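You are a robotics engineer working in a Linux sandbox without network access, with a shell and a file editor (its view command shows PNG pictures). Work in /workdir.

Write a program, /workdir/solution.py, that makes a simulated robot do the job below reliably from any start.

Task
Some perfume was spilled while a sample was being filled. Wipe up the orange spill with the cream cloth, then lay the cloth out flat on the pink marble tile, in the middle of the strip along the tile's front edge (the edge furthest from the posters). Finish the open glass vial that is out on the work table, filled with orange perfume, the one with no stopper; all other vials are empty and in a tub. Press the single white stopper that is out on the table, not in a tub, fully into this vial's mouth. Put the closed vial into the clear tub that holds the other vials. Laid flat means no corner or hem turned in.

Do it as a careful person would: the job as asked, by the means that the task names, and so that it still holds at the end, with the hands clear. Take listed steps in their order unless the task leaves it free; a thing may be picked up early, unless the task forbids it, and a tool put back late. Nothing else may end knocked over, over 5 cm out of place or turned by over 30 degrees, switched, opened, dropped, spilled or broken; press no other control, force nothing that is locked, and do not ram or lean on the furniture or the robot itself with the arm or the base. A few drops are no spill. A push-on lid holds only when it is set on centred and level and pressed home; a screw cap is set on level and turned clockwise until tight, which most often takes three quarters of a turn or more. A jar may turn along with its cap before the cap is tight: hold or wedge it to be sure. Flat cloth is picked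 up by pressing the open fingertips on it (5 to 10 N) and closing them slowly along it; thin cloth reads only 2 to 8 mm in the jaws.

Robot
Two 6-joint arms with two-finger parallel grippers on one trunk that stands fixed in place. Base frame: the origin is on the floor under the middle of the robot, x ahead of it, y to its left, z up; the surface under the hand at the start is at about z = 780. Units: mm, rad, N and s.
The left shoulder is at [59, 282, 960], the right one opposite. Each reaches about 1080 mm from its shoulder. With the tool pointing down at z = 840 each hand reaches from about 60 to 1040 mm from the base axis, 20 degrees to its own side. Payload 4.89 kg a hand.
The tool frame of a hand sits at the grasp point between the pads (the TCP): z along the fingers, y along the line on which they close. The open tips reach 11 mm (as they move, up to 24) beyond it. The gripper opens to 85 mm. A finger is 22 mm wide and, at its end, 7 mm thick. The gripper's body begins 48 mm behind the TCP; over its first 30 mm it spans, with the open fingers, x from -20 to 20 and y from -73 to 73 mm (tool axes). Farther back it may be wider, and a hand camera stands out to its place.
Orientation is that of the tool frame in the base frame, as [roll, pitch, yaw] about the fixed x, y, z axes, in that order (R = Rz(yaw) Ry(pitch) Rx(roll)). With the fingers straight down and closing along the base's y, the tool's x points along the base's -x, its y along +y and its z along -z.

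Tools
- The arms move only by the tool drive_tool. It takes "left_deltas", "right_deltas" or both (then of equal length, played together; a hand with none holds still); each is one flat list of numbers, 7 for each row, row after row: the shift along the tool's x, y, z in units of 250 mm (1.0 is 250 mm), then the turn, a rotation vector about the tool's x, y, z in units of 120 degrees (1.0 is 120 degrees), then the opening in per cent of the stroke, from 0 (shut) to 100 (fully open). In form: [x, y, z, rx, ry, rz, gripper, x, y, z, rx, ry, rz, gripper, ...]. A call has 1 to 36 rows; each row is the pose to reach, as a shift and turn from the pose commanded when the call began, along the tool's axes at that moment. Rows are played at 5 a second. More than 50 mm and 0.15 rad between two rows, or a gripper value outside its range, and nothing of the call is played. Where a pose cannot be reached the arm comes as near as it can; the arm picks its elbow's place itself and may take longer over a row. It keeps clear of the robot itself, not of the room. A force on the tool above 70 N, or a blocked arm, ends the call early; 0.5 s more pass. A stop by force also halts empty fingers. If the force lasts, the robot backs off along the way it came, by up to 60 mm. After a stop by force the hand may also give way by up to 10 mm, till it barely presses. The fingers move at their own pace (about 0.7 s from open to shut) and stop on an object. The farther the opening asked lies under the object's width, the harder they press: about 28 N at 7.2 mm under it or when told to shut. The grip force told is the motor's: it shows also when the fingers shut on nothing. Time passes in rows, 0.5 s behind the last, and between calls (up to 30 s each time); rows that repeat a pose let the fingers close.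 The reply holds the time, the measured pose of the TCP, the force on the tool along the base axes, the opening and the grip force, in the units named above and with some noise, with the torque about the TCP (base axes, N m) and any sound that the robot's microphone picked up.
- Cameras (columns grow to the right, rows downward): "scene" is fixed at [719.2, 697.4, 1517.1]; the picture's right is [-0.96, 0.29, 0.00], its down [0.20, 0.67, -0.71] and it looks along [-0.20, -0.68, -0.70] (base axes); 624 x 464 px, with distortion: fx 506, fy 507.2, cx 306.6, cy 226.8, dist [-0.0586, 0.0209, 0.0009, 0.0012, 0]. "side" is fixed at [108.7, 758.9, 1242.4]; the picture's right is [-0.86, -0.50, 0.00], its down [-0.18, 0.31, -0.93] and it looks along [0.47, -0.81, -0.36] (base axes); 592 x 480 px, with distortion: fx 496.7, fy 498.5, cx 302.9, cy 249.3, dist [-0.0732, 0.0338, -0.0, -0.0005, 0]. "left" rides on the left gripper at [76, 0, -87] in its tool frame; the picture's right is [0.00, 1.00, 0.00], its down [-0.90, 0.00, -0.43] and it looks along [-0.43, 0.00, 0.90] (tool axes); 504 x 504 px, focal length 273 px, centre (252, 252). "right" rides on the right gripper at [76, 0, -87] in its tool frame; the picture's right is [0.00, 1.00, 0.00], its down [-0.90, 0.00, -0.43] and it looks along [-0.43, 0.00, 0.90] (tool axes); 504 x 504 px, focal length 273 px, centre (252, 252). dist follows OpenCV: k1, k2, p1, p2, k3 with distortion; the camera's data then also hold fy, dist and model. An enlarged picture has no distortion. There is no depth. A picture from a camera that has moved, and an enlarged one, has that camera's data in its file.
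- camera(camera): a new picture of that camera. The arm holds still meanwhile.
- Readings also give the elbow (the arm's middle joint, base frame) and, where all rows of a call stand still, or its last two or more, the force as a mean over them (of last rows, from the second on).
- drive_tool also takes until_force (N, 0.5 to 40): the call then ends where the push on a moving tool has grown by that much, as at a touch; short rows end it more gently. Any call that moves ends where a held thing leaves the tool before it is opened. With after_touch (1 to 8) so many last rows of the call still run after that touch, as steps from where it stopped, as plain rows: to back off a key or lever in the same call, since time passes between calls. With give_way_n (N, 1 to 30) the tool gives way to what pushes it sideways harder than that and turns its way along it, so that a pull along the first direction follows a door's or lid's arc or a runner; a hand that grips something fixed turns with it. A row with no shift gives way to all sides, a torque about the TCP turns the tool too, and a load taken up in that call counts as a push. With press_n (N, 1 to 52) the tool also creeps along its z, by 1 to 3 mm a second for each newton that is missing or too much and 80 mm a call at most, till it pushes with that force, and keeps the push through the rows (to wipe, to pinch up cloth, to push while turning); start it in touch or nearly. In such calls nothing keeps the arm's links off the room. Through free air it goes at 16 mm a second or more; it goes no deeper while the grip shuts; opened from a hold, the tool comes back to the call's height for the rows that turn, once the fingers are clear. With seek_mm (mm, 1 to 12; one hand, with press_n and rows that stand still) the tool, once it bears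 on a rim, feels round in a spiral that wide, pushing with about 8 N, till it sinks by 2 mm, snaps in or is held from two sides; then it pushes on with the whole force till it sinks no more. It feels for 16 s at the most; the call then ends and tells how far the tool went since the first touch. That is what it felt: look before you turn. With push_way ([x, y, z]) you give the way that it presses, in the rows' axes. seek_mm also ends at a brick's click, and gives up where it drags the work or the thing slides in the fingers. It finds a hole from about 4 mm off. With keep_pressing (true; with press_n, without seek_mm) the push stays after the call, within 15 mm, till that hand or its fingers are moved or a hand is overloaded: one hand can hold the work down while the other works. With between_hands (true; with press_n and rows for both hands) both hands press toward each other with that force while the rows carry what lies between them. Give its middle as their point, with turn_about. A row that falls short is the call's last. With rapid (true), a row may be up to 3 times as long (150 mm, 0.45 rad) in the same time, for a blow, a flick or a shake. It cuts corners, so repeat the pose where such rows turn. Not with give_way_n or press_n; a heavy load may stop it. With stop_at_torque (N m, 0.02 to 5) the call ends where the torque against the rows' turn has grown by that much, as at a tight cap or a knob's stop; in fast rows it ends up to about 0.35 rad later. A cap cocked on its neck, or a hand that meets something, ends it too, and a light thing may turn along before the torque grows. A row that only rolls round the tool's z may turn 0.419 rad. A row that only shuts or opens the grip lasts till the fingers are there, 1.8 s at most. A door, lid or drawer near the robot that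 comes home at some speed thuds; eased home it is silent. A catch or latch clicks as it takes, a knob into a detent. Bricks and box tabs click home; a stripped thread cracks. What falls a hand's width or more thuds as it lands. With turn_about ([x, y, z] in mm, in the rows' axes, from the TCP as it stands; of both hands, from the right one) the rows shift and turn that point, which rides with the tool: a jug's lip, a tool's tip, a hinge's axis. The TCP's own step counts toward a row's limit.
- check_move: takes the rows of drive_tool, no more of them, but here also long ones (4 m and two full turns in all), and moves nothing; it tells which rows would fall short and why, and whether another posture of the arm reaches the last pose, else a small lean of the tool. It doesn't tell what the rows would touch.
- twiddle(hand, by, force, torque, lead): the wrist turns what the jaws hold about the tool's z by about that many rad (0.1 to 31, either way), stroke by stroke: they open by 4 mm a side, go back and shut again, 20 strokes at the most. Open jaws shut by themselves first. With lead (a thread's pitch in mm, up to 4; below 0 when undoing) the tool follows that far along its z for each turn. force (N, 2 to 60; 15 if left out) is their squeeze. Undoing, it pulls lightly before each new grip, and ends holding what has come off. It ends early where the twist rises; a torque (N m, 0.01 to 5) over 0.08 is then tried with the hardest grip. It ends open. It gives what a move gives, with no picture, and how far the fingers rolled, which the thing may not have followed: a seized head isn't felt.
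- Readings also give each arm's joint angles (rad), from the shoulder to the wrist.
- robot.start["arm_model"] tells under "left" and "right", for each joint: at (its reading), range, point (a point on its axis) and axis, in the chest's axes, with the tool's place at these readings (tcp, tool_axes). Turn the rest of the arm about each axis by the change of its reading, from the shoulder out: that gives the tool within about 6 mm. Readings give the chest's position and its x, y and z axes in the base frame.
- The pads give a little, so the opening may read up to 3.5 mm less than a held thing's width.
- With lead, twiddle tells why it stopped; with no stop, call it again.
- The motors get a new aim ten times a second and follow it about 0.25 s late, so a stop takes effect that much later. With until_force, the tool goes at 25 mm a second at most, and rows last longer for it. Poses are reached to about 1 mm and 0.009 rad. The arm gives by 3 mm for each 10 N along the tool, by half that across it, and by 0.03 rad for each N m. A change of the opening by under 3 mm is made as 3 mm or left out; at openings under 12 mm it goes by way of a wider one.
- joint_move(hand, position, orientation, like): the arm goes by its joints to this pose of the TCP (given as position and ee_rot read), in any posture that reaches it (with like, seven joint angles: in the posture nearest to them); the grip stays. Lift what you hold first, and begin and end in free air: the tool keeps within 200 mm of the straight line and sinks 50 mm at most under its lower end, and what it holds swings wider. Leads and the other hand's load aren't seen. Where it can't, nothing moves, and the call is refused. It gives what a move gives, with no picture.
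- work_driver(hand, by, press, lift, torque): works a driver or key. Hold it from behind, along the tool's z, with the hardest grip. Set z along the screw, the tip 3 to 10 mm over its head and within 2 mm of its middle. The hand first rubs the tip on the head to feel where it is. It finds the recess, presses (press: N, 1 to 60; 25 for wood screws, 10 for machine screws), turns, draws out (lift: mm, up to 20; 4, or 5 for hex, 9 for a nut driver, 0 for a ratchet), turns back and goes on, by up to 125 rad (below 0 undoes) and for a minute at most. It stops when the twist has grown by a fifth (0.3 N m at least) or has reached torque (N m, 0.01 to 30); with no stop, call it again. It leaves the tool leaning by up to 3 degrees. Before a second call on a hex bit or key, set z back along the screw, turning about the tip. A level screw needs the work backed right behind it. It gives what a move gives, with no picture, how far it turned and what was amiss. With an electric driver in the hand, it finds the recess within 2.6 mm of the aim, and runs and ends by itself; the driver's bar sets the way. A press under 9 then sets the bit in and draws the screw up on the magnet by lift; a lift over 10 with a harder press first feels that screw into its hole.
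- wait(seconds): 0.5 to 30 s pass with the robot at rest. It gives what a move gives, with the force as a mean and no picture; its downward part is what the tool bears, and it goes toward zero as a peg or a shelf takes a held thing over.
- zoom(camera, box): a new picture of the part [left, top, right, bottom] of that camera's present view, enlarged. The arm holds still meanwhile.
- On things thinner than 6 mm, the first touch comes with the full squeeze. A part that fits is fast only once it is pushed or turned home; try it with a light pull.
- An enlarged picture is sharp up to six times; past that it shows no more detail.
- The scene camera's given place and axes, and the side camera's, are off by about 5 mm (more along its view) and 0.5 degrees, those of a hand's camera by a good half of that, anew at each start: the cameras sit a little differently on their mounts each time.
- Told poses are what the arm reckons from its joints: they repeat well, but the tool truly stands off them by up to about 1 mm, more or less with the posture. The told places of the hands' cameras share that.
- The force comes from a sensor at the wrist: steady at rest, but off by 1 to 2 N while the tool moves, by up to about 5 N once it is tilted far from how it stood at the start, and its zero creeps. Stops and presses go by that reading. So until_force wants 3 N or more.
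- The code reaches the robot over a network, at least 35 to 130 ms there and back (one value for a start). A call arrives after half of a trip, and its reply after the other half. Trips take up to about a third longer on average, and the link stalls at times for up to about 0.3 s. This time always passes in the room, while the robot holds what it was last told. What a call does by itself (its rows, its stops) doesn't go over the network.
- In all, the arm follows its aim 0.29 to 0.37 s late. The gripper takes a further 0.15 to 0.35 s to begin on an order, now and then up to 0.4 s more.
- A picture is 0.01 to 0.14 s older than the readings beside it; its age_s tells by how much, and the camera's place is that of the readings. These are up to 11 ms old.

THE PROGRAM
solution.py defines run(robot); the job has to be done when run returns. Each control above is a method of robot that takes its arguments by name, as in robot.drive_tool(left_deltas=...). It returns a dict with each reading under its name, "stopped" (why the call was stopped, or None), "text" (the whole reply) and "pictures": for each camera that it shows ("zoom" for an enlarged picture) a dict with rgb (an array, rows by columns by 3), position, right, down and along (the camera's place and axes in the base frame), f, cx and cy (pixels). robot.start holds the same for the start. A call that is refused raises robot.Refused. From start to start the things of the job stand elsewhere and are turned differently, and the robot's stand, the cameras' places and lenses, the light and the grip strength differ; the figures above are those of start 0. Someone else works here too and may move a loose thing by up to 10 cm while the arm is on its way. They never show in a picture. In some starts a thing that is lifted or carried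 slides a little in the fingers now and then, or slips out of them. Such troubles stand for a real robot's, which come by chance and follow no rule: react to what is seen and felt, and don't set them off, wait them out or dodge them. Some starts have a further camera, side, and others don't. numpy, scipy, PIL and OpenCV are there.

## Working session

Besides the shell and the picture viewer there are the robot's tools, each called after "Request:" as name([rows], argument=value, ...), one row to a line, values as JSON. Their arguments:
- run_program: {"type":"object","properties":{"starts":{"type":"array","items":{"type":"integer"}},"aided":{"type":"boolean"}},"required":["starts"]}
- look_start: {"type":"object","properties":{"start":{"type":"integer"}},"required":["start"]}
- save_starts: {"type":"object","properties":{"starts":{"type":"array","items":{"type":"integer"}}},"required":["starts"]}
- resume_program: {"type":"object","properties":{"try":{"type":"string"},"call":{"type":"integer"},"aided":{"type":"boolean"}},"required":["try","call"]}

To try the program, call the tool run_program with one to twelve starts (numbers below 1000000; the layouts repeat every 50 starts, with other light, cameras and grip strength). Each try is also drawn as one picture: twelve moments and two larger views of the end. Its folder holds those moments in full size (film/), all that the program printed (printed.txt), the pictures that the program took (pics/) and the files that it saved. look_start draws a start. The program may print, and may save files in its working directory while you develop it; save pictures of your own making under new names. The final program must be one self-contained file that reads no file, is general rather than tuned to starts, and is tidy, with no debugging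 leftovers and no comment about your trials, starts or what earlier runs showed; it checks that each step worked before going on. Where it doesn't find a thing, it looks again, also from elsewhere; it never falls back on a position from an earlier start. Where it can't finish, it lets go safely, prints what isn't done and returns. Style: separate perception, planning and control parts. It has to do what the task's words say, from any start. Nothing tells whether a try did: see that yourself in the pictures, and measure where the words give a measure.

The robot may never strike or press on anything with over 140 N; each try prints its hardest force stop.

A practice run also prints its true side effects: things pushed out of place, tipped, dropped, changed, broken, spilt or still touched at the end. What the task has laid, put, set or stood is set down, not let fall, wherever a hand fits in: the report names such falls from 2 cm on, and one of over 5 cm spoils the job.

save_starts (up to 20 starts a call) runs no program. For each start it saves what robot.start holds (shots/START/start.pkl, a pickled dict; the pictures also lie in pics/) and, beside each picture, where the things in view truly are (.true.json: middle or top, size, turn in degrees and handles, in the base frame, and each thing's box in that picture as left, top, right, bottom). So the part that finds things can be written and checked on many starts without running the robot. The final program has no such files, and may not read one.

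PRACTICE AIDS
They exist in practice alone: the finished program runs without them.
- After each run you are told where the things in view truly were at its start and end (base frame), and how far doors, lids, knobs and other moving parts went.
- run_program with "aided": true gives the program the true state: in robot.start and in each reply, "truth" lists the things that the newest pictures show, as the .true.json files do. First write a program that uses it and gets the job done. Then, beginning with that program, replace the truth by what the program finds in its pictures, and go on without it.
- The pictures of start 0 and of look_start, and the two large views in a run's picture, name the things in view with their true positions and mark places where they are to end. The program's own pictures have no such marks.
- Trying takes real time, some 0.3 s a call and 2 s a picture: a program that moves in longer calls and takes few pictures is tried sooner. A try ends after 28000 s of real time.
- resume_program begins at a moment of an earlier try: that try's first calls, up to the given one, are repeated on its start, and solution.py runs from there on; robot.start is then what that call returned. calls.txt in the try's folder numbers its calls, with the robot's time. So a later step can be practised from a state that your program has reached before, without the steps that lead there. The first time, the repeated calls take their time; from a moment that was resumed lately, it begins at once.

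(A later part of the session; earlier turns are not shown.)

```bash
cd /workdir; cat src/a_geometry.py src/c_planning.py
```

```text
"""Wipe up the spill, lay the cloth flat, stopper the open vial and stand it in the tub.

The file has five parts: geometry, perception, planning, control and the job itself.
Lengths are in mm and angles in degrees; places are in the robot's base frame.
"""
from dataclasses import dataclass

import cv2
import numpy as np
from scipy import ndimage
from scipy.optimize import least_squares, minimize
from scipy.spatial import cKDTree
from scipy.spatial.transform import Rotation

# ======================================================================================
# Geometry
# ======================================================================================

UP = np.array([0.0, 0.0, 1.0])
TABLE_Z = 780.0
NEAREST_WORK = 290.0

STROKE = 85.2
PAD_HALF_WIDTH = 11.0
PAD_CORNER_RADIUS = 5.0
PAD_THICKNESS = 7.5

PICTURE_SIZE = 504
FOCAL_LENGTH = 272.8
CAMERA_PLACE = np.array([76.5, 0.0, -86.0])
CAMERA_AXES = np.array([[0.0, -0.9029, -0.4298], [1.0, 0.0, 0.0], [0.0, -0.4298, 0.9029]])

VIAL_RADIUS = 6.0
VIAL_HEIGHT = 36.0
CLOSED_HEIGHT = 40.2
RIM_RADII = (4.3, 5.9)
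PERFUME_RADIUS = 4.9
PERFUME_LEVELS = (1.5, 18.0)

HEAD_RADIUS = 5.85
HEAD_LENGTH = 4.6
PLUG_END = 10.5
STOPPER_LENGTH = 35.9
WAND_RADIUS = 1.0
PLUG_RADII = (4.15, 3.8)
# The stopper's outline: (start, end, radius at start, radius at end), from the top of its head.
STOPPER_PARTS = ((0.0, HEAD_LENGTH, HEAD_RADIUS, HEAD_RADIUS),
                 (HEAD_LENGTH, PLUG_END, 4.25, 3.7),
                 (PLUG_END, STOPPER_LENGTH, WAND_RADIUS, WAND_RADIUS))
LYING_SLOPE = 8.8

CLOTH_HALF = (60.0, 68.5)
STRIP_DEPTH = 140.0
STRIP_MARGIN = 10.0
STOCK_SETBACK = 340.0
TUB_HEIGHT = 55.8
TUB_FLOOR_HEIGHT = 1.6
# The tub's three bright rim lines: (half width, half length, corner radius, height).
TUB_RIMS = ((60.5, 86.5, 25.2, 55.7), (57.4, 83.5, 23.2, 55.9), (55.5, 81.8, 21.5, 48.8))


def unit(vector):
    vector = np.asarray(vector, float)
    return vector / np.linalg.norm(vector)


def distance(a, b):
    """Distance between two places, seen from above."""
    return float(np.hypot(a[0] - b[0], a[1] - b[1]))


def at_height(place, height):
    """The point that lies `height` above the table at `place`."""
    return np.array([place[0], place[1], TABLE_Z + height])


def heading(angle):
    return np.array([np.cos(np.radians(angle)), np.sin(np.radians(angle)), 0.0])


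def bearing(vector):
    return float(np.degrees(np.arctan2(vector[1], vector[0])))


def wrap(angle, period=360.0):
    return (angle + period / 2) % period - period / 2


def angle_between(a, b):
    return float(np.degrees(np.arccos(np.clip(unit(a) @ unit(b), -1.0, 1.0))))


def turn_onto(a, b):
    """The smallest rotation that takes direction a to direction b."""
    return Rotation.align_vectors([unit(b)], [unit(a)])[0].as_matrix()


def attitude(yaw=0.0, tilt=0.0):
    """Tool axes with the hand's camera facing along `yaw` and the fingers raised that way by `tilt`."""
    return Rotation.from_euler("ZY", [yaw, -tilt], degrees=True).as_matrix() @ np.diag([-1.0, 1.0, -1.0])


def tip_reach(opening):
    """How far the fingertips stand beyond the TCP at this opening."""
    return float(np.sqrt(57.15 ** 2 - (opening / 2 - 4.9) ** 2) - 32.4)


@dataclass
class Pose:
    """A frame: its origin and its axes (as columns)."""
    origin: np.ndarray
    axes: np.ndarray

    @staticmethod
    def placing(local, place, axes):
        """The frame with these axes whose point `local` lies at `place`."""
        return Pose(np.asarray(place, float) - axes @ np.asarray(local, float), axes)

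    def to_world(self, local):
        return np.asarray(local, float) @ self.axes.T + self.origin

    def to_local(self, points):
        return (np.asarray(points, float) - self.origin) @ self.axes

    def carrying(self, frame):
        return Pose(self.to_world(frame.origin), self.axes @ frame.axes)

    def shifted(self, shift):
        return Pose(self.origin + shift, self.axes)

    def raised(self, height):
        return self.shifted(height * UP)


@dataclass
class Patch:
    """A rectangle on the table, maybe with rounded corners and a height; its first half size lies along `yaw`."""
    centre: np.ndarray
    yaw: float
    half: tuple
    radius: float = 0.0
    height: float = 0.0

    @property
    def frame(self):
        return Pose(at_height(self.centre, 0.0), Rotation.from_euler("z", self.yaw, degrees=True).as_matrix())

    def to_local(self, points):
        return (np.asarray(points, float)[..., :2] - self.centre[:2]) @ self.frame.axes[:2, :2]

    def to_world(self, local, height=0.0):
        local = np.asarray(local, float)
        return self.frame.to_world(np.concatenate([local, np.full_like(local[..., :1], height)], axis=-1))

    def gap(self, points):
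        """How far points lie outside the patch, seen from above; negative inside it."""
        beyond = np.abs(self.to_local(points)) - self.half + self.radius
        return np.linalg.norm(np.maximum(beyond, 0), axis=-1) + np.minimum(beyond.max(axis=-1), 0) - self.radius

    def gap_in_space(self, points):
        aside, above = self.gap(points), np.asarray(points)[..., 2] - TABLE_Z - self.height
        return np.hypot(np.maximum(aside, 0), np.maximum(above, 0)) + np.minimum(np.maximum(aside, above), 0)

    def outline(self, count=80, height=0.0):
        """Evenly spaced points round the patch."""
        arcs = np.radians(np.linspace(0, 90, 7) + 90 * np.arange(4)[:, None])
        hubs = np.array([[1, 1], [-1, 1], [-1, -1], [1, -1]]) * (np.array(self.half) - self.radius)
        ring = (hubs[:, None] + max(self.radius, 1e-3) * np.dstack([np.cos(arcs), np.sin(arcs)])).reshape(-1, 2)
        ring = np.vstack([ring, ring[:1]])
        run = np.r_[0, np.cumsum(np.linalg.norm(np.diff(ring, axis=0), axis=1))]
        marks = np.linspace(0, run[-1], count, endpoint=False)
        return self.to_world(np.c_[np.interp(marks, run, ring[:, 0]), np.interp(marks, run, ring[:, 1])], height)


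def cloth_at(centre, yaw):
    return Patch(np.array(centre[:2], float), yaw, CLOTH_HALF, height=8.0)


def vial_at(place):
    return Patch(np.array(place[:2], float), 0.0, (VIAL_RADIUS,) * 2, VIAL_RADIUS, CLOSED_HEIGHT + 2)


def tub_at(centre, yaw, rim=0):
    width, length, radius, _ = TUB_RIMS[rim]
    return Patch(np.array(centre[:2], float), yaw, (width, length), radius, TUB_HEIGHT)


@dataclass
class Stopper:
    """The top of the stopper's head and the direction in which its wand points."""
    top: np.ndarray
    axis: np.ndarray

    @staticmethod
    def lying(place, yaw):
        slope = np.radians(LYING_SLOPE)
        height = HEAD_RADIUS * np.cos(slope) + HEAD_LENGTH * np.sin(slope)
        return Stopper(at_height(place, height), heading(yaw) * np.cos(slope) - UP * np.sin(slope))

    @property
    def patch(self):
        """The room that the stopper takes up when it lies."""
        return Patch(self.point(STOPPER_LENGTH / 2)[:2], bearing(self.axis), (STOPPER_LENGTH / 2, HEAD_RADIUS),
                     height=2 * HEAD_RADIUS)

    def point(self, along):
        return self.top + along * self.axis

    def to_world(self, pose):
        return Stopper(pose.to_world(self.top), pose.axes @ self.axis)

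    def to_local(self, pose):
        return Stopper(pose.to_local(self.top), self.axis @ pose.axes)


# ======================================================================================
# Planning
# ======================================================================================

SHOULDERS = {"left": np.array([59.0, 282.0]), "right": np.array([59.0, -282.0])}
CLOTH_OPENING = 60.0
APPROACH_OPENING = 28.0
RELEASE_OPENING = 16.5
GRIP_OPENING = 6.0
HELD_WIDTH = 11.5
STOPPER_PICK_TILT = -41.0
STOPPER_SET_TILT = 40.0
# The corner of the pads that goes down beside a lying stopper, and the part of the pads that holds a vial.
PAD_CORNER = np.array([-PAD_HALF_WIDTH, 0.0, tip_reach(HELD_WIDTH)])
PAD_GRIP = np.array([0.0, 0.0, tip_reach(HELD_WIDTH) - 7.0])
VIAL_GRIP_HEIGHT = 33.0


def hand_shape(opening):
    """Spheres that cover the hand and its camera, in the tool frame: (centres, radii)."""
    tip, half = tip_reach(opening), opening / 2
    finger = [(x, half + 3.75, tip - back, 5.0) for x in (-6.5, 0.0, 6.5) for back in (4, 12, 20, 28)]
    finger += [(0, half + 10, tip - 42, 13), (0, half + 16, tip - 58, 17), (0, half / 2 + 32, -72, 20)]
    body = [(0, 0, -95, 42), (0, 0, -135, 46), (0, 0, -180, 52), (0, 0, -240, 65),
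            (76, 0, -100, 30), (45, 0, -125, 28), (-55, 0, -140, 32)]
    spheres = np.vstack([finger, np.array(finger) * [1, -1, 1, 1], body])
    return spheres[:, :3], spheres[:, 3]


def clearance(poses, opening, obstacles):
    """The least room between the hand, in any of these poses, and the obstacles."""
    centres, radii = hand_shape(opening)
    points = np.array([pose.to_world(centres) for pose in poses])
    return min((np.min(thing.gap_in_space(points) - radii) for thing in obstacles), default=np.inf)


def hand_gap(pose, opening, other_pose, other_opening):
    (centres, radii), (others, other_radii) = hand_shape(opening), hand_shape(other_opening)
    spans = np.linalg.norm(pose.to_world(centres)[:, None] - other_pose.to_world(others), axis=2)
    return np.min(spans - radii[:, None] - other_radii)


def patch_gap(patches, thing):
    """The least room, seen from above, between any of the patches and a thing."""
    return min(min(patch.gap(thing.outline(40)).min(), thing.gap(patch.outline(40)).min()) for patch in patches)


def outward_yaw(side, place):
    """The direction in which an arm reaches for this place."""
    return bearing(np.array(place[:2]) - SHOULDERS[side])


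def yaws_near(yaw, span=90, step=15):
    return [yaw + change for change in sorted(range(-span, span + 1, step), key=abs)]


def tips_at(place, height, opening, axes):
    return Pose.placing([0.0, 0.0, tip_reach(opening)], at_height(place, height), axes)


def viewing(target, span, axes, offset=0.0):
    """The pose from which the camera sees the target from `span` away, `offset` above the picture's middle."""
    return Pose.placing(CAMERA_PLACE + CAMERA_AXES @ [0.0, -offset, span], target, axes)


def work_area(strip):
    """The part of the table where the job's things can be: as wide as the tile, short of the stock at the back."""
    near, far = strip.to_local([NEAREST_WORK, strip.centre[1]])[0], STOCK_SETBACK
    return Patch(strip.to_world([(near + far) / 2, 0.0])[:2], strip.yaw, ((far - near) / 2, strip.half[1]))


def squared(cloth, centre, strip):
    """The cloth at another place, turned the short way until it is square with the tile."""
    return cloth_at(centre, cloth.yaw + wrap(strip.yaw - cloth.yaw, 90.0))


def sweep(cloth, goal):
    """The cloth at every 10 mm or 3 degrees of its way to the goal."""
    count = int(np.ceil(max(distance(cloth.centre, goal.centre) / 10, abs(goal.yaw - cloth.yaw) / 3, 2)))
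    return [cloth_at(cloth.centre + share * (goal.centre - cloth.centre), cloth.yaw + share * (goal.yaw - cloth.yaw))
            for share in np.linspace(0, 1, count + 1)]


def plan_pull(cloth, goal, obstacles):
    """Poses in which the fingertips draw the cloth to the goal by its leading side, so that it can't ruck up."""
    way = bearing(goal.centre - cloth.centre) - (goal.yaw - cloth.yaw) / 2
    across = wrap(way, 180.0)
    for yaw in yaws_near(across, 90, 30):
        for lead in range(40, -1, -5):
            start = tips_at(at_height(cloth.centre, 0) + lead * heading(way), 2.0, CLOTH_OPENING, attitude(yaw))
            tips = start.to_world([[0, side * (CLOTH_OPENING + PAD_THICKNESS) / 2, 0] for side in (-1, 1)])
            if cloth.gap(tips).max() < -16:
                break
        held = Pose(cloth.frame.to_local(start.origin), cloth.frame.axes.T @ start.axes)
        poses = [step.frame.carrying(held) for step in sweep(cloth, goal)]
        if clearance(poses, CLOTH_OPENING, obstacles) > 4:
            return poses
    return None


def parking_spots(thing, room, keep_off, cloth, area):
    """Places, the nearest first, that leave the wanted room to each group of patches and can be reached low down.

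    `room` lists (patches, gap) pairs; `keep_off` are the things that the way there must go round.
    """
    grid = np.moveaxis(np.mgrid[-300:301:10, -300:301:10], 0, -1).reshape(-1, 2) + thing.centre
    local = area.to_local(grid)
    good = (area.gap(grid) < -50) & (grid[:, 0] > min(thing.centre[0], 450)) & (local[:, 0] < area.half[0] - 240)
    for patches, gap in room:
        for patch in patches:
            good &= patch.gap(grid) > gap
    for spot in sorted(grid[good], key=lambda spot: distance(spot, thing.centre)):
        way = np.linspace(thing.centre, spot, 40)
        limits = [(other, 40.0) for other in keep_off] + [(cloth, 25.0)]
        if all(other.gap(way).min() > min(limit, other.gap(thing.centre)) - 1 for other, limit in limits):
            yield spot


def pinch_on_head(stopper, yaw):
    """The upright hand round a lying stopper's head."""
    return tips_at(stopper.point(0.0), 1.0, HELD_WIDTH, attitude(yaw))


def pinch_at_slant(stopper):
    """The slanting hand round a lying stopper's head, from where a turn of the wrist stands it upright."""
    axes = attitude(wrap(bearing(stopper.axis) + 180), STOPPER_PICK_TILT)
    return Pose.placing(PAD_CORNER, at_height(stopper.point(0.7), 0.0), axes)


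def over_vial(held, axes, vial, along, height):
    """The pose in which the held stopper hangs upright with its point `along` at `height` over the vial."""
    return Pose.placing(held.point(along), at_height(vial, height), turn_onto(axes @ held.axis, -UP) @ axes)


def sight_gap(camera, target, obstacles, beyond):
    """The least room between the obstacles and the line of sight to a target, carried on by `beyond`."""
    line = np.linspace(camera, target + beyond * unit(target - camera), 60)
    line = line[line[:, 2] > TABLE_Z]
    return min((thing.gap_in_space(line).min() for thing in obstacles), default=np.inf)


def insertion_stances(vial, tubs):
    """Ways to stopper the vial, the best first: (the right hand's axes, its lowest pose, the left hand's view)."""
    stances = []
    for yaw in yaws_near(outward_yaw("right", vial), 75):
        axes = attitude(yaw, STOPPER_SET_TILT)
        low = Pose.placing(PAD_CORNER, at_height(vial, CLOSED_HEIGHT) + 6 * heading(yaw), axes)
        path = [low, low.raised(40), low.shifted(-40 * axes[:, 2] + 20 * UP)]
        if clearance(path, APPROACH_OPENING, tubs) < 8:
            continue
        for turn in (-90, -110, -70):
            watch = viewing(at_height(vial, 40), 290, attitude(yaw + turn, 35))
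            eyes = [pose.to_world(CAMERA_PLACE) for pose in (path[1], watch)]
            if min(hand_gap(pose, APPROACH_OPENING, watch, STROKE) for pose in path) < 25 \
                    or min(sight_gap(eye, at_height(vial, 5), tubs, 0) for eye in eyes) < 2:
                continue
            cluttered = sum(sight_gap(eye, at_height(vial, 55), tubs, 300) < 10 for eye in eyes)
            awkward = abs(yaw - outward_yaw("right", vial)) + 1.5 * abs(turn + 90) + max(-90 - yaw - turn, 0)
            stances.append((awkward + 60 * cluttered, axes, low, watch))
    return [stance[1:] for stance in sorted(stances, key=lambda stance: stance[0])]


def vial_grip(place, axes, floor=0.0):
    return Pose.placing(PAD_GRIP, at_height(place, floor + VIAL_GRIP_HEIGHT), axes)


def tub_inside(height):
    """The free room in a tub at this height, in its own frame."""
    share = height / TUB_HEIGHT
    return Patch(np.zeros(2), 0.0, (45.5 + 10.5 * share, 71.5 + 10.5 * share), 14.0 + 8.0 * share)


def plan_stowing(tub, heads, litter, tilt):
    """Spots for the vial in the tub's frame, the roomiest first: (room, spot, the hand's yaw)."""
    spots = np.moveaxis(np.mgrid[-38:39, -64:65], 0, -1).reshape(-1, 2).astype(float)
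    neighbours = cKDTree(np.vstack([heads, [[1e3, 1e3]]]))
    on_floor = cKDTree(np.vstack([litter, [[1e3, 1e3]]])).query(spots)[0] - VIAL_RADIUS + 2.0
    room = np.min([neighbours.query(spots)[0] - 2 * VIAL_RADIUS, 1.5 - tub_inside(0).gap(spots) - VIAL_RADIUS], axis=0)
    room = np.minimum(room, np.maximum(on_floor, 0.5))
    best = np.argsort(-room)[:900]
    spots, room = spots[best], room[best]
    tip = tip_reach(RELEASE_OPENING)
    pads = np.array([(x, side * (RELEASE_OPENING / 2 + PAD_THICKNESS), tip - back)
                     for x in np.linspace(-PAD_HALF_WIDTH, PAD_HALF_WIDTH, 7) for side in (-1, 1)
                     for back in (0, 8, 16, 24, 32)])
    pads = np.vstack([pads * [1, share, 1] for share in (1.0, 0.68, 0.36)])
    choices = []
    for yaw in range(-90, 91, 5):
        points = vial_grip(tub.centre, attitude(yaw, tilt), TUB_FLOOR_HEIGHT).to_world(pads)
        heights, flat = points[:, 2] - TABLE_Z, spots[:, None] + tub.to_local(points)
        low = heights < TUB_FLOOR_HEIGHT + CLOSED_HEIGHT + 4
        walls = [-tub_inside(height).gap(flat[:, index]) for index, height in enumerate(heights) if height < TUB_HEIGHT]
        total = np.min([room, neighbours.query(flat[:, low])[0].min(axis=1) - VIAL_RADIUS, np.min(walls, axis=0)], axis=0)
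        choices.append((float(total.max()), spots[np.argmax(total)], float(yaw)))
    return sorted(choices, key=lambda choice: -choice[0])
```

```bash
cd /workdir; cat src/d_control.py src/e_lookout.py
```

```text
# ======================================================================================
# Control
# ======================================================================================

class JobError(Exception):
    """A step cannot be finished."""


class Readings:
    """The newest readings of the robot, kept up to date by every call made through it."""

    def __init__(self, robot):
        self.robot = robot
        self.latest = dict(robot.start)

    def call(self, control, **arguments):
        reply = getattr(self.robot, control)(**arguments)
        self.latest.update(reply)
        return reply


class Hand:
    """One arm with its gripper and camera."""

    ROWS_PER_CALL = 36
    ROW_TIME = 0.2
    ROW_TURN = 0.13
    CRUISE_HEIGHT = 140.0

    def __init__(self, readings, name):
        self.readings, self.name = readings, name
        self.opening = min(self.width, STROKE)
        self.mount = Pose(CAMERA_PLACE, CAMERA_AXES)
        self.balance = np.ones(3)
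        self.taken_at = None

    def reading(self, what):
        return np.array(self.readings.latest[f"{self.name}_{what}"], float)

    @property
    def pose(self):
        return Pose(self.reading("position"), Rotation.from_euler("xyz", self.reading("ee_rot")).as_matrix())

    @property
    def width(self):
        return float(self.reading("grip_width"))

    @property
    def holding(self):
        return self.opening == GRIP_OPENING and 9.0 < self.width < 13.5

    def deltas(self, rows):
        start, flat = self.pose, []
        for pose, opening in rows:
            turn = Rotation.from_matrix(start.axes.T @ pose.axes).as_rotvec(degrees=True)
            flat += [*start.to_local(pose.origin) / 250, *turn / 120, min(100.0, 100 * opening / STROKE)]
        return {f"{self.name}_deltas": [float(value) for value in flat]}

    def play(self, rows, **options):
        """Drives through (pose, opening) rows; returns why the drive stopped early, or None."""
        for first in range(0, len(rows), self.ROWS_PER_CALL):
            part = rows[first:first + self.ROWS_PER_CALL]
            reply = self.readings.call("drive_tool", **self.deltas(part), **options)
            self.opening = part[-1][1]
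            if reply["stopped"]:
                return reply["stopped"]
        return None

    def steps_through(self, poses, speed):
        """Poses, one for each row, along straight lines through the given ones."""
        steps, start = [], self.pose
        for goal in poses:
            shift = goal.origin - start.origin
            turn = Rotation.from_matrix(start.axes.T @ goal.axes).as_rotvec()
            count = int(np.ceil(max(np.linalg.norm(shift) / (speed * self.ROW_TIME),
                                    np.linalg.norm(turn) / self.ROW_TURN, 1)))
            for share in np.arange(1, count + 1) / count:
                steps.append(Pose(start.origin + share * shift,
                                  start.axes @ Rotation.from_rotvec(share * turn).as_matrix()))
            start = goal
        return steps

    def move(self, *poses, speed=200.0, opening=None, rest=0, **options):
        opening = self.opening if opening is None else opening
        steps = self.steps_through(poses, speed)
        return self.play([(step, opening) for step in steps + steps[-1:] * rest], **options)

    def go(self, *poses, **options):
        """Moves through the poses and makes sure that the last one was reached, with what the hand holds."""
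        held = self.holding
        stopped = self.move(*poses, **options)
        if held and not self.holding:
            raise JobError(f"what the {self.name} hand held slipped out")
        if stopped or np.linalg.norm(self.pose.origin - poses[-1].origin) > 5:
            raise JobError(f"the {self.name} hand was held up ({stopped or 'out of reach'})")

    def way_to(self, goal, height=CRUISE_HEIGHT):
        """Poses that lead to the goal without crossing the table lower than `height`."""
        level = max(TABLE_Z + height, min(self.pose.origin[2], goal.origin[2]))
        return [pose.raised(max(level - pose.origin[2], 0)) for pose in (self.pose, goal)] + [goal]

    def travel(self, goal, height=CRUISE_HEIGHT, rest=1, **options):
        self.go(*self.way_to(goal, height), rest=rest, **options)

    def reaches(self, *poses):
        """Whether the arm can go through these poses from where it is."""
        rows = [(pose, self.opening) for pose in self.way_to(poses[0]) + list(poses[1:])]
        try:
            return "fall short" not in self.readings.robot.check_move(**self.deltas(rows))["text"]
        except self.readings.robot.Refused:
            return False

    def set_opening(self, opening, pace=STROKE):
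        """Moves the fingers, by about `pace` mm in each row."""
        count = max(1, int(abs(opening - self.opening) / pace))
        openings = list(np.linspace(self.opening, opening, count + 1)[1:]) + [opening] * 3
        return self.play([(self.pose, value) for value in openings])

    def grasp(self, what):
        self.set_opening(GRIP_OPENING, pace=4)
        if not self.holding:
            raise JobError(f"the fingers missed the {what}")
        self.taken_at = self.pose

    def release(self, opening=APPROACH_OPENING):
        self.set_opening(opening, pace=4)
        self.taken_at = None

    def touch(self, depth, force=3.5, speed=8.0):
        """Goes straight down by up to `depth`; tells whether the tool met something."""
        return self.move(self.pose.raised(-depth), speed=speed, until_force=force) is not None

    def press(self, force, rows):
        """Pushes along the fingers with this force for so many rows; returns the whole reply."""
        return self.readings.call("drive_tool", **self.deltas([(self.pose, self.opening)] * rows), press_n=force)["text"]

    def settle(self, pose, point, tolerance=0.35, tries=6):
        """Nudges the tool until its `point` is where `pose` has it; returns the remaining error."""
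        for attempt in range(tries + 1):
            error = pose.to_world(point) - self.pose.to_world(point)
            if np.linalg.norm(error * [1, 1, 0.5]) <= tolerance or attempt == tries:
                return float(np.linalg.norm(error[:2]))
            self.move(self.pose.shifted(error * (1.0 if np.linalg.norm(error) > 1.2 else 0.7)), rest=1)

    def picture(self):
        reply = self.readings.call("camera", camera=self.name)
        return View(reply["pictures"][self.name], self.pose.carrying(self.mount), self.width, self.balance)

    def enlargement(self, centre, half):
        half = int(np.clip(half, PICTURE_SIZE / 12, PICTURE_SIZE / 2))
        column, row = (int(np.clip(value, half, PICTURE_SIZE - half)) for value in centre)
        box = [column - half, row - half, column + half, row + half]
        reply = self.readings.call("zoom", camera=self.name, box=box)
        return View(reply["pictures"]["zoom"], self.pose.carrying(self.mount), self.width, self.balance)

    def close_up(self, point, reach):
        """An enlarged picture of what lies within `reach` of a point."""
        local = self.pose.carrying(self.mount).to_local(point)
        return self.enlargement(local[:2] / local[2] * FOCAL_LENGTH + PICTURE_SIZE / 2,
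                                reach / local[2] * FOCAL_LENGTH)

    def calibrate(self):
        """Finds the camera's mount and colour cast; the open hand must face the bare grey table."""
        views = {side: self.enlargement((PICTURE_SIZE / 2 + side * 100, 320), 48) for side in (-1, 1)}
        mount = fit_camera_mount(views)
        if mount is not None:
            self.mount, self.balance = mount, grey_balance(self.picture())
        return mount is not None


class Arms:
    """Both hands. One works at a time, unless both are known to be clear of each other."""

    def __init__(self, robot):
        readings = Readings(robot)
        self.left, self.right = Hand(readings, "left"), Hand(readings, "right")

    def __iter__(self):
        return iter((self.left, self.right))

    def park(self, hand):
        spot = Pose(np.array([380.0, 540.0 if hand is self.left else -540.0, TABLE_Z + 300]), attitude())
        if np.linalg.norm(hand.pose.origin - spot.origin) > 10:
            hand.go(hand.pose.raised(max(TABLE_Z + Hand.CRUISE_HEIGHT - hand.pose.origin[2], 0)), speed=100)
            hand.travel(spot, opening=STROKE, rest=0, speed=240)

    def use(self, hand):
        """Gets the other hand out of this one's way."""
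        self.park(self.right if hand is self.left else self.left)
        return hand

    def nearer(self, place):
        return self.use(self.left if place[1] > -60 else self.right)

    def let_go(self):
        """Sets down whatever the hands hold, where it is if they are low and else where it was taken, and rises."""
        for hand in self:
            if hand.holding and hand.taken_at is not None:
                if hand.pose.origin[2] > hand.taken_at.origin[2] + 12:
                    self.use(hand).move(*hand.way_to(hand.taken_at.raised(6)), speed=100)
                hand.touch(hand.pose.origin[2] - hand.taken_at.origin[2] + 1)
            if hand.opening == GRIP_OPENING:
                hand.release(RELEASE_OPENING)
            hand.move(hand.pose.raised(max(TABLE_Z + Hand.CRUISE_HEIGHT - hand.pose.origin[2], 0)), speed=60)


class Lookout:
    """Moves the hands' cameras about to find the job's things, and remembers where they were last seen."""

    # Where the hands survey the table from: (distances ahead, left hand's y, right hand's y, height).
    STATIONS = (((430, 650, 850), 160, -150, 290), ((380, 560, 760), 250, -60, 250), ((500, 700, 880), 70, -240, 320))

    def __init__(self, arms):
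        self.arms = arms
        self.surveys = 0
        self.views, self.tubs = [], []
        self.strip = self.area = self.cloth = self.vial = self.stopper = self.tub = None

    def calibrate(self):
        for hand, side in ((self.arms.right, -80), (self.arms.left, 40)):
            self.arms.use(hand)
            for x, y in ((430, side), (400, side - 70), (460, side - 140), (380, side + 50)):
                hand.travel(Pose(at_height((x, y), 150), attitude(0, -10)), opening=STROKE, rest=2)
                if hand.calibrate():
                    break
            else:
                raise JobError(f"the {hand.name} camera could not be calibrated")

    def survey(self, anew=False):
        """Takes pictures of the whole table; `anew` takes them from other places than last time."""
        self.surveys += anew
        ahead, left_y, right_y, height = self.STATIONS[self.surveys % len(self.STATIONS)]
        self.views = []
        for hand, y in ((self.arms.left, left_y), (self.arms.right, right_y)):
            self.arms.use(hand)
            for x in ahead if hand.pose.origin[0] < 600 else ahead[::-1]:
                hand.travel(Pose(at_height((x, y), height), attitude(0, (x - 650) / 22)), opening=STROKE, speed=240)
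                self.views.append(hand.picture())
        if self.strip is None:
            self.strip = find_strip(Plan(self.views, (NEAREST_WORK, -600), (1100, 600), 1.5))
        if self.strip is not None:
            self.area = work_area(self.strip)
            sightings = [seen for view in self.views for seen in spot_tubs(view, self.area, 2)]
            self.tubs = distinct([seen for seen in sightings if seen[1] > 0.36], lambda tub: tub.centre, 100)

    def find_tile(self):
        for attempt in range(len(self.STATIONS)):
            self.survey(anew=attempt > 0)
            if self.strip is not None:
                return
        raise JobError("the pink tile was not found")

    def seek(self, name, last_seen, spot, confirm):
        """Looks closely where a thing was last seen, then at likely places, then surveys again from elsewhere."""
        if last_seen is not None:
            found = confirm(last_seen)
            if found is not None:
                return found
            self.survey()
        for attempt in range(len(self.STATIONS)):
            if attempt:
                self.survey(anew=True)
            for guess in spot():
                found = confirm(guess)
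                if found is not None:
                    return found
        raise JobError(f"the {name} was not found")

    def look_at(self, hand, target, span, reach, tilts, turn=0.0):
        """A close picture of what lies within `reach` of the target, from the first tilt that the arm can take."""
        for tilt in tilts:
            pose = viewing(target, span, attitude(outward_yaw(hand.name, target) / 2 + turn, tilt), span / 5)
            if hand.reaches(pose):
                hand.travel(pose, opening=STROKE, speed=240)
                return hand.close_up(target, reach)
        return None

    def outside_tubs(self, points, margin):
        return np.all([tub.gap(points) > margin for tub in self.tubs] + [self.area.gap(points) < 0], axis=0)

    def find_cloth(self):
        def confirm(guess):
            view = self.look_at(self.arms.use(self.arms.right), at_height(guess.centre, 0), 280, 115, (-10, 5, 20))
            cloth, support, turned_in = trace_cloth(view, guess) if view else (None, 0, 0)
            return (cloth, turned_in) if support > 0.4 else None

        self.cloth, turned_in = self.seek("cloth", self.cloth, lambda: spot_cloths(self.views, self.area, 3), confirm)
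        return turned_in

    def puddles(self, plan):
        allowed = self.outside_tubs(plan.points, 25) & (self.area.gap(plan.points) < -4)
        for thing, margin in ((self.cloth, 6), (vial_at(self.vial), 22)):
            allowed &= thing.gap(plan.points) > margin
        return find_puddles(plan, allowed)

    def find_spill(self):
        def spot():
            return [puddle for puddle in self.puddles(Plan.of(self.views, self.area, 1.5)) if len(puddle) > 80][:1]

        return self.seek("spill", None, spot, lambda puddle: next(iter(self.puddles_near(puddle)), None))

    def puddles_near(self, puddle):
        middle = puddle.mean(axis=0)
        view = self.look_at(self.arms.use(self.arms.right), middle, 300, 130, (0, 15, -15))
        if view is None:
            raise JobError("the spill's place cannot be seen from close by")
        return self.puddles(Plan.around(view, middle, 125, 1.0))

    def find_vial(self, closed=False):
        """Finds the standing vial with the perfume; returns the close picture of it."""
        def spot():
            sightings = [seen for view in self.views for seen in spot_vials(view, self.area, 3) if seen[1] > 6]
            return distinct(sightings, lambda place: place, 15)[:4]

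        def confirm(guess):
            view = self.look_at(self.arms.nearer(guess), at_height(guess, 18), 250, 40, (10, 25, -5))
            place, support = refine_vial(view, guess, closed) if view else (None, 0)
            return (place, view) if support > 0.38 else None

        self.vial, view = self.seek("vial with the perfume", self.vial, spot, confirm)
        return view

    def find_stopper(self):
        def spot():
            plan = Plan.of(self.views, self.area, 1.2, height=3.5)
            return [stopper for stopper, _ in spot_lying_stoppers(plan, self.outside_tubs(plan.points, 10), 5)]

        def confirm(guess):
            middle = at_height(guess.patch.centre, 3.5)
            view = self.look_at(self.arms.use(self.arms.right), middle, 240, 38, (-12, 0, 15))
            if view is None:
                return None
            plan = Plan.around(view, middle, 36, 0.6, height=3.5)
            for stopper, contrast in spot_lying_stoppers(plan, self.outside_tubs(plan.points, 0), 1):
                stopper, support = refine_lying_stopper(view, stopper)
                if support > 0.42 and contrast > 1.5:
                    return stopper
            return None

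        self.stopper = self.seek("loose stopper", self.stopper, spot, confirm)

    def find_tub(self):
        """Finds the tub in which vials stand; returns their heads and what lies on its floor, in its frame."""
        def spot():
            return sorted(self.tubs, key=lambda tub: -max(head_score(view, tub) for view in self.views))

        def confirm(guess):
            hand, target = self.arms.nearer(guess.centre), at_height(guess.centre, 45)
            views, fits = [], []
            for turn, tilts in ((0, (-5, 8, 20, 32)), (-45, (15, 28, 40)), (45, (15, 28, 40))):
                view = self.look_at(hand, target, 260, 118, tilts, turn)
                if view is not None:
                    views.append(view)
                    fits.append(refine_tub(view, guess))
                    guess, support = max(fits, key=lambda fit: fit[1])
                    if support < 0.35:
                        return None
            if len(views) < 2:
                return None
            heads = find_heads(views, guess)
            if len(heads) < max(5, len(spot_heads(views[-1], guess)) - 3):
                return None
            return guess, heads, find_litter(views, guess)

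        self.tub, heads, litter = self.seek("tub with the vials", self.tub, spot, confirm)
        self.tubs = [self.tub] + [tub for tub in self.tubs if distance(tub.centre, self.tub.centre) > 100]
        return heads, litter
```

```bash
cd /workdir; cat src/f_job.py; cat dev/log.py
```

```text
# ======================================================================================
# The job
# ======================================================================================

class Job:
    """The steps of the job. Each looks afresh at what it needs, so that it can simply be tried again."""

    def __init__(self, robot):
        self.arms = Arms(robot)
        self.scene = Lookout(self.arms)
        self.spill = None
        self.stopper_set = self.vial_closed = False

    def attempt(self, step, tries):
        for remaining in reversed(range(tries)):
            try:
                return step()
            except JobError:
                self.arms.let_go()
                if not remaining:
                    raise

    def look_round(self):
        self.scene.calibrate()
        self.scene.find_tile()
        self.scene.find_vial()
        self.scene.find_stopper()

    # Making room

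    def carry_low(self, hand, goal):
        """Takes what the hand holds to the goal just above the table, and sets it down."""
        hand.go(hand.pose.raised(5), speed=20)
        hand.go(goal.raised(5), speed=50, rest=1)
        hand.touch(6)
        hand.release()
        hand.go(hand.pose.raised(50), speed=80)

    def grip_vial(self, hand, pose_at, closed):
        """Checks from just above that the vial still stands there, and grips it in the pose `pose_at(place)`."""
        scene, hover = self.scene, (CLOSED_HEIGHT + 10)
        pose = pose_at(scene.vial)
        lift = hover - pose.to_world([[x, 0, tip_reach(APPROACH_OPENING)] for x in (-11, 11)])[:, 2].min() + TABLE_Z
        hand.travel(pose.raised(lift), opening=APPROACH_OPENING)
        place, support = refine_vial(hand.close_up(at_height(scene.vial, 20), 26), scene.vial, closed)
        if support < 0.35:
            raise JobError("the vial no longer stands where it was seen")
        scene.vial, pose = place, pose_at(place)
        hand.go(pose.raised(lift - 8), pose, speed=25, until_force=5, rest=1)
        hand.settle(pose, PAD_GRIP, 0.7, tries=3)
        hand.grasp("vial")

    def move_vial(self, room):
        scene = self.scene
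        scene.find_vial()
        others = scene.tubs + [scene.stopper.patch]
        room = room + [(scene.tubs, 80), ([scene.stopper.patch], 100), ([scene.cloth], 40)]
        spot = next(parking_spots(vial_at(scene.vial), room, others, scene.cloth, scene.area), None)
        if spot is None:
            raise JobError("there is no room to move the vial to")
        hand = self.arms.nearer(scene.vial)
        for yaw in yaws_near(wrap(bearing(spot - scene.vial) + 90, 180.0)):
            poses = [tips_at(place, 11, HELD_WIDTH, attitude(yaw)) for place in np.linspace(scene.vial, spot, 12)]
            if clearance(poses, APPROACH_OPENING, others) > 5 and hand.reaches(poses[0], poses[-1]):
                break
        else:
            raise JobError("the hand has no room round the vial")
        self.grip_vial(hand, lambda place: tips_at(place, 11, HELD_WIDTH, attitude(yaw)), closed=False)
        self.carry_low(hand, poses[-1])
        scene.vial = spot
        scene.find_vial()

    def grip_stopper(self, pose_of):
        """Checks from just above that the stopper still lies there, and grips it in the pose `pose_of(stopper)`."""
        scene, hand = self.scene, self.arms.use(self.arms.right)
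        hand.travel(pose_of(scene.stopper).raised(18), opening=APPROACH_OPENING)
        stopper, support = refine_lying_stopper(hand.close_up(scene.stopper.point(16), 26), scene.stopper)
        if support < 0.4:
            raise JobError("the stopper no longer lies where it was seen")
        scene.stopper, pose = stopper, pose_of(stopper)
        hand.go(pose.raised(4), speed=25, until_force=5, rest=1)
        hand.settle(pose.raised(4), PAD_CORNER)
        hand.touch(7)
        hand.grasp("stopper")
        return stopper.to_local(hand.pose)

    def move_stopper(self, room):
        """Lays the stopper where it has room, with its wand toward the robot."""
        scene, hand = self.scene, self.arms.right
        scene.find_stopper()
        others = scene.tubs + [vial_at(scene.vial)]
        room = room + [(scene.tubs, 90), ([vial_at(scene.vial)], 100), ([scene.cloth], 40)]
        spot = next(parking_spots(scene.stopper.patch, room, others, scene.cloth, scene.area), None)
        if spot is None:
            raise JobError("there is no room to move the stopper to")
        yaw = wrap(bearing(scene.stopper.axis), 180.0)
        turn = wrap(180 - bearing(scene.stopper.axis))
        turn = float(np.clip(yaw + turn, -100, 100)) - yaw
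        laid_yaw = bearing(scene.stopper.axis) + turn
        laid = Stopper.lying(at_height(spot, 0) - heading(laid_yaw) * STOPPER_LENGTH / 2, laid_yaw)
        poses = pinch_on_head(scene.stopper, yaw), pinch_on_head(laid, yaw + turn)
        if clearance(poses, APPROACH_OPENING, others) < 1 or not self.arms.use(hand).reaches(*poses):
            raise JobError("the hand has no room round the stopper")
        self.grip_stopper(lambda stopper: pinch_on_head(stopper, yaw + wrap(bearing(stopper.axis) - yaw, 180.0)))
        self.carry_low(hand, poses[1])
        scene.stopper = laid
        scene.find_stopper()

    def clear_way(self, *stops):
        """Moves the vial and the stopper off the way that the cloth will take through these stops."""
        scene = self.scene
        route = (scene.cloth,) + stops
        way = [step for start, end in zip(route, route[1:]) for step in sweep(start, end)[::2] + [end]]
        if any(patch_gap(way, tub) < -8 for tub in scene.tubs):
            raise JobError("a tub stands in the cloth's way")
        if patch_gap(way[1:], vial_at(scene.vial)) < 15:
            self.move_vial([(way, 40)])
        if patch_gap(way[1:], scene.stopper.patch) < 8:
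            self.move_stopper([(way, 45)])

    # The cloth

    def draw_cloth(self, goal):
        """Draws the flat cloth over the table to the goal, pressing it down with the open fingertips."""
        scene, hand = self.scene, self.arms.use(self.arms.right)
        poses = plan_pull(scene.cloth, goal, scene.tubs + [vial_at(scene.vial)])
        if poses is None:
            raise JobError("the hand has no room over the cloth")
        hand.travel(poses[0].raised(45), opening=CLOTH_OPENING)
        cloth, support, _ = trace_cloth(hand.picture(), scene.cloth)
        if support < 0.3 or distance(cloth.centre, scene.cloth.centre) > 8:
            raise JobError("the cloth no longer lies where it was seen")
        hand.go(poses[0].raised(12), speed=80)
        if not hand.touch(16, speed=15):
            raise JobError("the fingertips did not meet the cloth")
        hand.press(8, 3)
        sunk = hand.pose.origin[2] - poses[0].origin[2]
        stopped = hand.play([(pose.raised(sunk), CLOTH_OPENING) for pose in poses[1:] + poses[-1:]], press_n=8)
        hand.go(hand.pose.raised(30), speed=60)
        scene.cloth = goal
        if stopped:
            raise JobError(f"the cloth was held up ({stopped})")
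        scene.find_cloth()

    def wipe(self):
        scene = self.scene
        scene.find_cloth()
        if self.spill is None:
            self.spill = scene.find_spill()
        puddles = [self.spill]
        for _ in range(4):
            middle = (puddles[0].min(axis=0) + puddles[0].max(axis=0))[:2] / 2
            over = squared(scene.cloth, middle + 8 * unit(middle - scene.cloth.centre), scene.strip)
            self.clear_way(over, squared(over, scene.strip.centre, scene.strip))
            self.draw_cloth(over)
            self.draw_cloth(squared(scene.cloth, scene.strip.centre, scene.strip))
            puddles = scene.puddles_near(self.spill)
            if not puddles:
                return
        raise JobError("some perfume is still on the table")

    def lay_cloth(self):
        scene = self.scene
        for _ in range(4):
            turned_in = scene.find_cloth()
            goal = squared(scene.cloth, scene.strip.centre, scene.strip)
            if distance(scene.cloth.centre, goal.centre) < 4 and abs(scene.cloth.yaw - goal.yaw) < 3:
                if turned_in > 9:
                    raise JobError("a part of the cloth is turned in")
                return
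            self.clear_way(goal)
            self.draw_cloth(goal)
        raise JobError("the cloth does not come to lie in the middle of the strip")

    # The stopper

    def stance_for_stopper(self):
        left, right = self.arms
        for axes, low, watch in insertion_stances(self.scene.vial, self.scene.tubs)[:8]:
            if right.reaches(low.raised(40), low) and left.reaches(watch):
                return axes, watch
        return None

    def take_stopper(self):
        scene, hand = self.scene, self.arms.use(self.arms.right)
        for _ in range(3):
            scene.find_stopper()
            pose = pinch_at_slant(scene.stopper)
            facing = abs(wrap(bearing(scene.stopper.axis) + 180)) < 105
            if facing and clearance([pose], APPROACH_OPENING, scene.tubs + [vial_at(scene.vial)]) > 6 \
                    and hand.reaches(pose):
                return self.grip_stopper(pinch_at_slant)
            self.move_stopper([])
        raise JobError("the stopper cannot be reached")

    def measure_over_vial(self, held):
        """With both cameras: where the vial stands and how the stopper sits in the right hand."""
        scene, right = self.scene, self.arms.right
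        views = [hand.close_up(at_height(scene.vial, 42), 48) for hand in (right, self.arms.left)]
        places, supports = zip(*(refine_vial(view, scene.vial) for view in views))
        if min(supports) < 0.3:
            raise JobError("the vial no longer stands where it was seen")
        scene.vial = cross_bearings(views, places)
        for view, place in zip(views, places):
            view.camera = view.camera.shifted(np.r_[scene.vial - place, 0])
        traces, supports = zip(*(trace_wand(view, held.to_world(right.pose)) for view in views))
        if min(supports) < 0.3:
            raise JobError("the stopper's wand was not seen in the fingers")
        return merge_stoppers(views, traces).to_local(right.pose)

    def set_stopper(self):
        """Stands the stopper in the vial's mouth."""
        scene, (left, right) = self.scene, self.arms
        scene.find_vial()
        stance = self.stance_for_stopper()
        if stance is None:
            self.move_vial([([vial_at(scene.vial)], 40)])
            raise JobError("the hands have no room round the vial")
        axes, watch = stance
        held = self.take_stopper()
        right.go(right.pose.raised(30), speed=50)
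        right.travel(over_vial(held, axes, scene.vial, STOPPER_LENGTH, VIAL_HEIGHT + 14), height=120, speed=120)
        left.travel(watch)
        for attempt in range(5):
            held = self.measure_over_vial(held)
            hanging = held.to_world(right.pose)
            if attempt and distance(hanging.point(STOPPER_LENGTH), scene.vial) < 1.2 \
                    and angle_between(hanging.axis, -UP) < 3:
                break
            right.go(over_vial(held, axes, scene.vial, STOPPER_LENGTH, VIAL_HEIGHT + 13), speed=40, rest=1)
        else:
            raise JobError("the stopper could not be lined up with the vial")
        poised = over_vial(held, axes, scene.vial, PLUG_END, VIAL_HEIGHT + 1.5)
        right.go(poised.raised(STOPPER_LENGTH - PLUG_END + 3), poised, speed=25, until_force=4, rest=1)
        right.settle(poised, held.point(PLUG_END), 0.25)
        right.move(poised.raised(-5), speed=5, until_force=3, rest=1)
        right.release(24)
        self.stopper_set, scene.stopper = True, None
        right.go(right.pose.shifted(-40 * right.pose.axes[:, 2] + 20 * UP), speed=50)
        self.arms.park(left)

    def press_stopper(self):
        """Presses the stopper home with the shut fingertips."""
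        scene = self.scene
        scene.find_vial(closed=True)
        hand = self.arms.nearer(scene.vial)
        for yaw in yaws_near(outward_yaw(hand.name, scene.vial)):
            pose = tips_at(scene.vial, CLOSED_HEIGHT, 0.0, attitude(yaw))
            if clearance([pose], APPROACH_OPENING, scene.tubs) > 4 and hand.reaches(pose):
                break
        else:
            raise JobError("the hand has no room over the vial")
        hand.travel(pose.raised(22), opening=APPROACH_OPENING)
        scene.vial, support = refine_vial(hand.close_up(at_height(scene.vial, 20), 26), scene.vial, True)
        if support < 0.35:
            raise JobError("the vial no longer stands where it was seen")
        hand.set_opening(0.0)
        tips, pose = np.array([0.0, 0.0, tip_reach(0.0)]), tips_at(scene.vial, CLOSED_HEIGHT, 0.0, attitude(yaw))
        hand.go(pose.raised(8), speed=25, until_force=4, rest=1)
        hand.settle(pose.raised(8), tips)
        if not hand.touch(10.5, speed=4):
            self.stopper_set = False
            raise JobError("there is no stopper in the vial")
        snapped = any("snap" in hand.press(force, 6) for force in (10, 18, 24, 30))
        hand.press(18, 4)
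        hand.go(pose.raised(3), speed=15)
        hand.touch(6, speed=3)
        height = hand.pose.to_world(tips)[2] - TABLE_Z
        hand.go(pose.raised(25), speed=40)
        if not snapped and height > CLOSED_HEIGHT + 0.2:
            raise JobError("the stopper does not go fully in")

    def close_vial(self):
        if not self.stopper_set:
            self.set_stopper()
        self.press_stopper()
        self.vial_closed = True

    # The tub

    def stow_vial(self):
        scene = self.scene
        if not self.vial_closed:
            raise JobError("the vial is still open")
        heads, litter = scene.find_tub()
        scene.find_vial(closed=True)
        hand = self.arms.nearer(scene.tub.centre)
        room, spot, axes, tilt = self.choose_spot(hand, heads, litter)
        for yaw in yaws_near(outward_yaw(hand.name, scene.vial)):
            pose = vial_grip(scene.vial, attitude(yaw, tilt))
            if clearance([pose], APPROACH_OPENING, scene.tubs) > 4 and hand.reaches(pose):
                break
        else:
            raise JobError("the hand has no room round the vial")
        self.grip_vial(hand, lambda place: vial_grip(place, attitude(yaw, tilt)), closed=True)
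        lift = TUB_HEIGHT + 7
        goal = vial_grip(scene.tub.to_world(spot), axes, TUB_FLOOR_HEIGHT)
        hand.go(hand.pose.raised(lift + TUB_FLOOR_HEIGHT), speed=60)
        hand.go(goal.raised(lift), speed=100, rest=1)
        tub, support = refine_tub(hand.picture(), scene.tub)
        if support < 0.3 or distance(tub.to_world(spot), scene.tub.to_world(spot)) > 4:
            raise JobError("the tub no longer stands where it was seen")
        hand.go(goal.raised(lift - 15), speed=40, rest=1)
        hand.settle(goal.raised(lift - 15), PAD_GRIP)
        hand.go(goal.raised(14), speed=25, until_force=4, rest=1)
        hand.settle(goal.raised(14), PAD_GRIP, 0.5, tries=2)
        hand.move(goal.raised(-4), speed=8, until_force=3.5)
        hand.release(RELEASE_OPENING)
        hand.go(hand.pose.raised(20), speed=20)
        hand.go(hand.pose.raised(50), speed=80)
        scene.vial = scene.tub.to_world(spot)[:2]

    def choose_spot(self, hand, heads, litter):
        tub = self.scene.tub
        for tilt in (0, 12, 24, 34):
            choices = plan_stowing(tub, heads, litter, tilt)
            for room, spot, yaw in choices[:12]:
                goal = vial_grip(tub.to_world(spot), attitude(yaw, tilt), TUB_FLOOR_HEIGHT)
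                if room > max(choices[0][0] - 1.0, 0.0) and hand.reaches(goal.raised(TUB_HEIGHT + 10), goal):
                    return room, spot, goal.axes, tilt
        raise JobError("the hand cannot reach a free spot in the tub")


def run(robot):
    job = Job(robot)
    steps = (("wipe up the spill", job.wipe), ("lay the cloth flat on the tile", job.lay_cloth),
             ("close the vial", job.close_vial), ("put the vial into the tub", job.stow_vial))
    try:
        job.attempt(job.look_round, 2)
    except JobError as error:
        print(f"Nothing is done: {error}.")
        return
    for name, step in steps:
        try:
            job.attempt(step, 5)
        except JobError as error:
            print(f"Not done: {name} ({error}).")
    for hand in job.arms:
        job.arms.park(hand)


import pickle, time as _time, traceback, functools
np.set_printoptions(precision=2, suppress=True)
_n = [0]; _rd = [None]; _log = open('log.txt', 'w')
def _fmt(x):
    if isinstance(x, Patch): return f'P({x.centre[0]:.1f},{x.centre[1]:.1f},{x.yaw:.1f})'
    if isinstance(x, Stopper): return f'S({x.top},{x.axis})'
    if isinstance(x, Pose): return f'T({x.origin})'
    if isinstance(x, View): return f'V{getattr(x,"n",0)}'
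    if isinstance(x, np.ndarray): return str(x) if x.size < 7 else f'[{len(x)}]'
    if isinstance(x, (float, np.floating)): return f'{x:.2f}'
    if isinstance(x, (list, tuple)): return '(' + ' '.join(_fmt(y) for y in x[:6]) + ')'
    return str(x)[:100]
def note(*a):
    t = _rd[0].latest['time'] if _rd[0] else 0
    _log.write(f'{t:6.1f} ' + ' '.join(x if isinstance(x, str) else _fmt(x) for x in a) + '\n'); _log.flush()
def _keep(view):
    _n[0] += 1; view.n = _n[0]
    d = dict(view.__dict__); d['rgb'] = np.clip(view.rgb, 0, 255).astype(np.uint8); d['camera'] = (view.camera.origin, view.camera.axes)
    pickle.dump(d, open(f'v{_n[0]:03d}.pkl', 'wb')); return view
for _m in ('picture', 'enlargement'):
    setattr(Hand, _m, (lambda f: lambda *a, **k: _keep(f(*a, **k)))(getattr(Hand, _m)))
def _wrap(f, name, args=True):
    def g(*a, **k):
        r = f(*a, **k); note('   ', name, _fmt([x for x in a if isinstance(x, View)]) if args else '', '->', r); return r
    return g
for _f in 'refine_vial refine_lying_stopper trace_cloth refine_tub trace_wand merge_stoppers find_strip find_puddles find_heads spot_tubs spot_lying_stoppers'.split():
    globals()[_f] = _wrap(globals()[_f], _f)
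def _step(f, name):
    def g(self, *a, **k):
        note('>', name)
        try: r = f(self, *a, **k)
        except JobError as e:
            if not getattr(e,'seen',0): note('!!', name, str(e)); e.seen=1
            raise
        if r is not None: note('<', name, r)
        return r
    return g
for _f in [n for n in vars(Job) if not n.startswith('_') and n != 'attempt' and callable(vars(Job)[n])]: setattr(Job, _f, _step(getattr(Job, _f), _f))
for _f in ('survey',): setattr(Lookout, _f, _step(getattr(Lookout, _f), _f))
_call = Readings.call
def _call2(self, control, **k):
    _rd[0] = self; r = _call(self, control, **k)
    heard = [l for l in r['text'].split('\n') if l.startswith('heard')]
    if r['stopped'] or heard:
        h = 'left' if 'left_deltas' in k else 'right'
        note('    *', str(r['stopped']).replace('the force on the tool changed by as much as was asked','touch').split('; the commanded')[0][:110], ' '.join(heard), h, np.array(r[h + '_position']), np.array(r[h + '_force']), 'w', r[h + '_grip_width'])
    return r
Readings.call = _call2
_grasp = Hand.grasp
def _grasp2(self, what):
    try: _grasp(self, what)
    finally: note('    grasp', what, self.width, float(self.reading('grip_force')), self.pose)
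Hand.grasp = _grasp2
_settle = Hand.settle
def _settle2(self, *a, **k):
    r = _settle(self, *a, **k); note('    settle', r); return r
Hand.settle = _settle2
_run = run
def run(robot):
    t = _time.process_time()
    try: _run(robot)
    except Exception: note(traceback.format_exc()); raise
    note('end, cpu', _time.process_time() - t)
```

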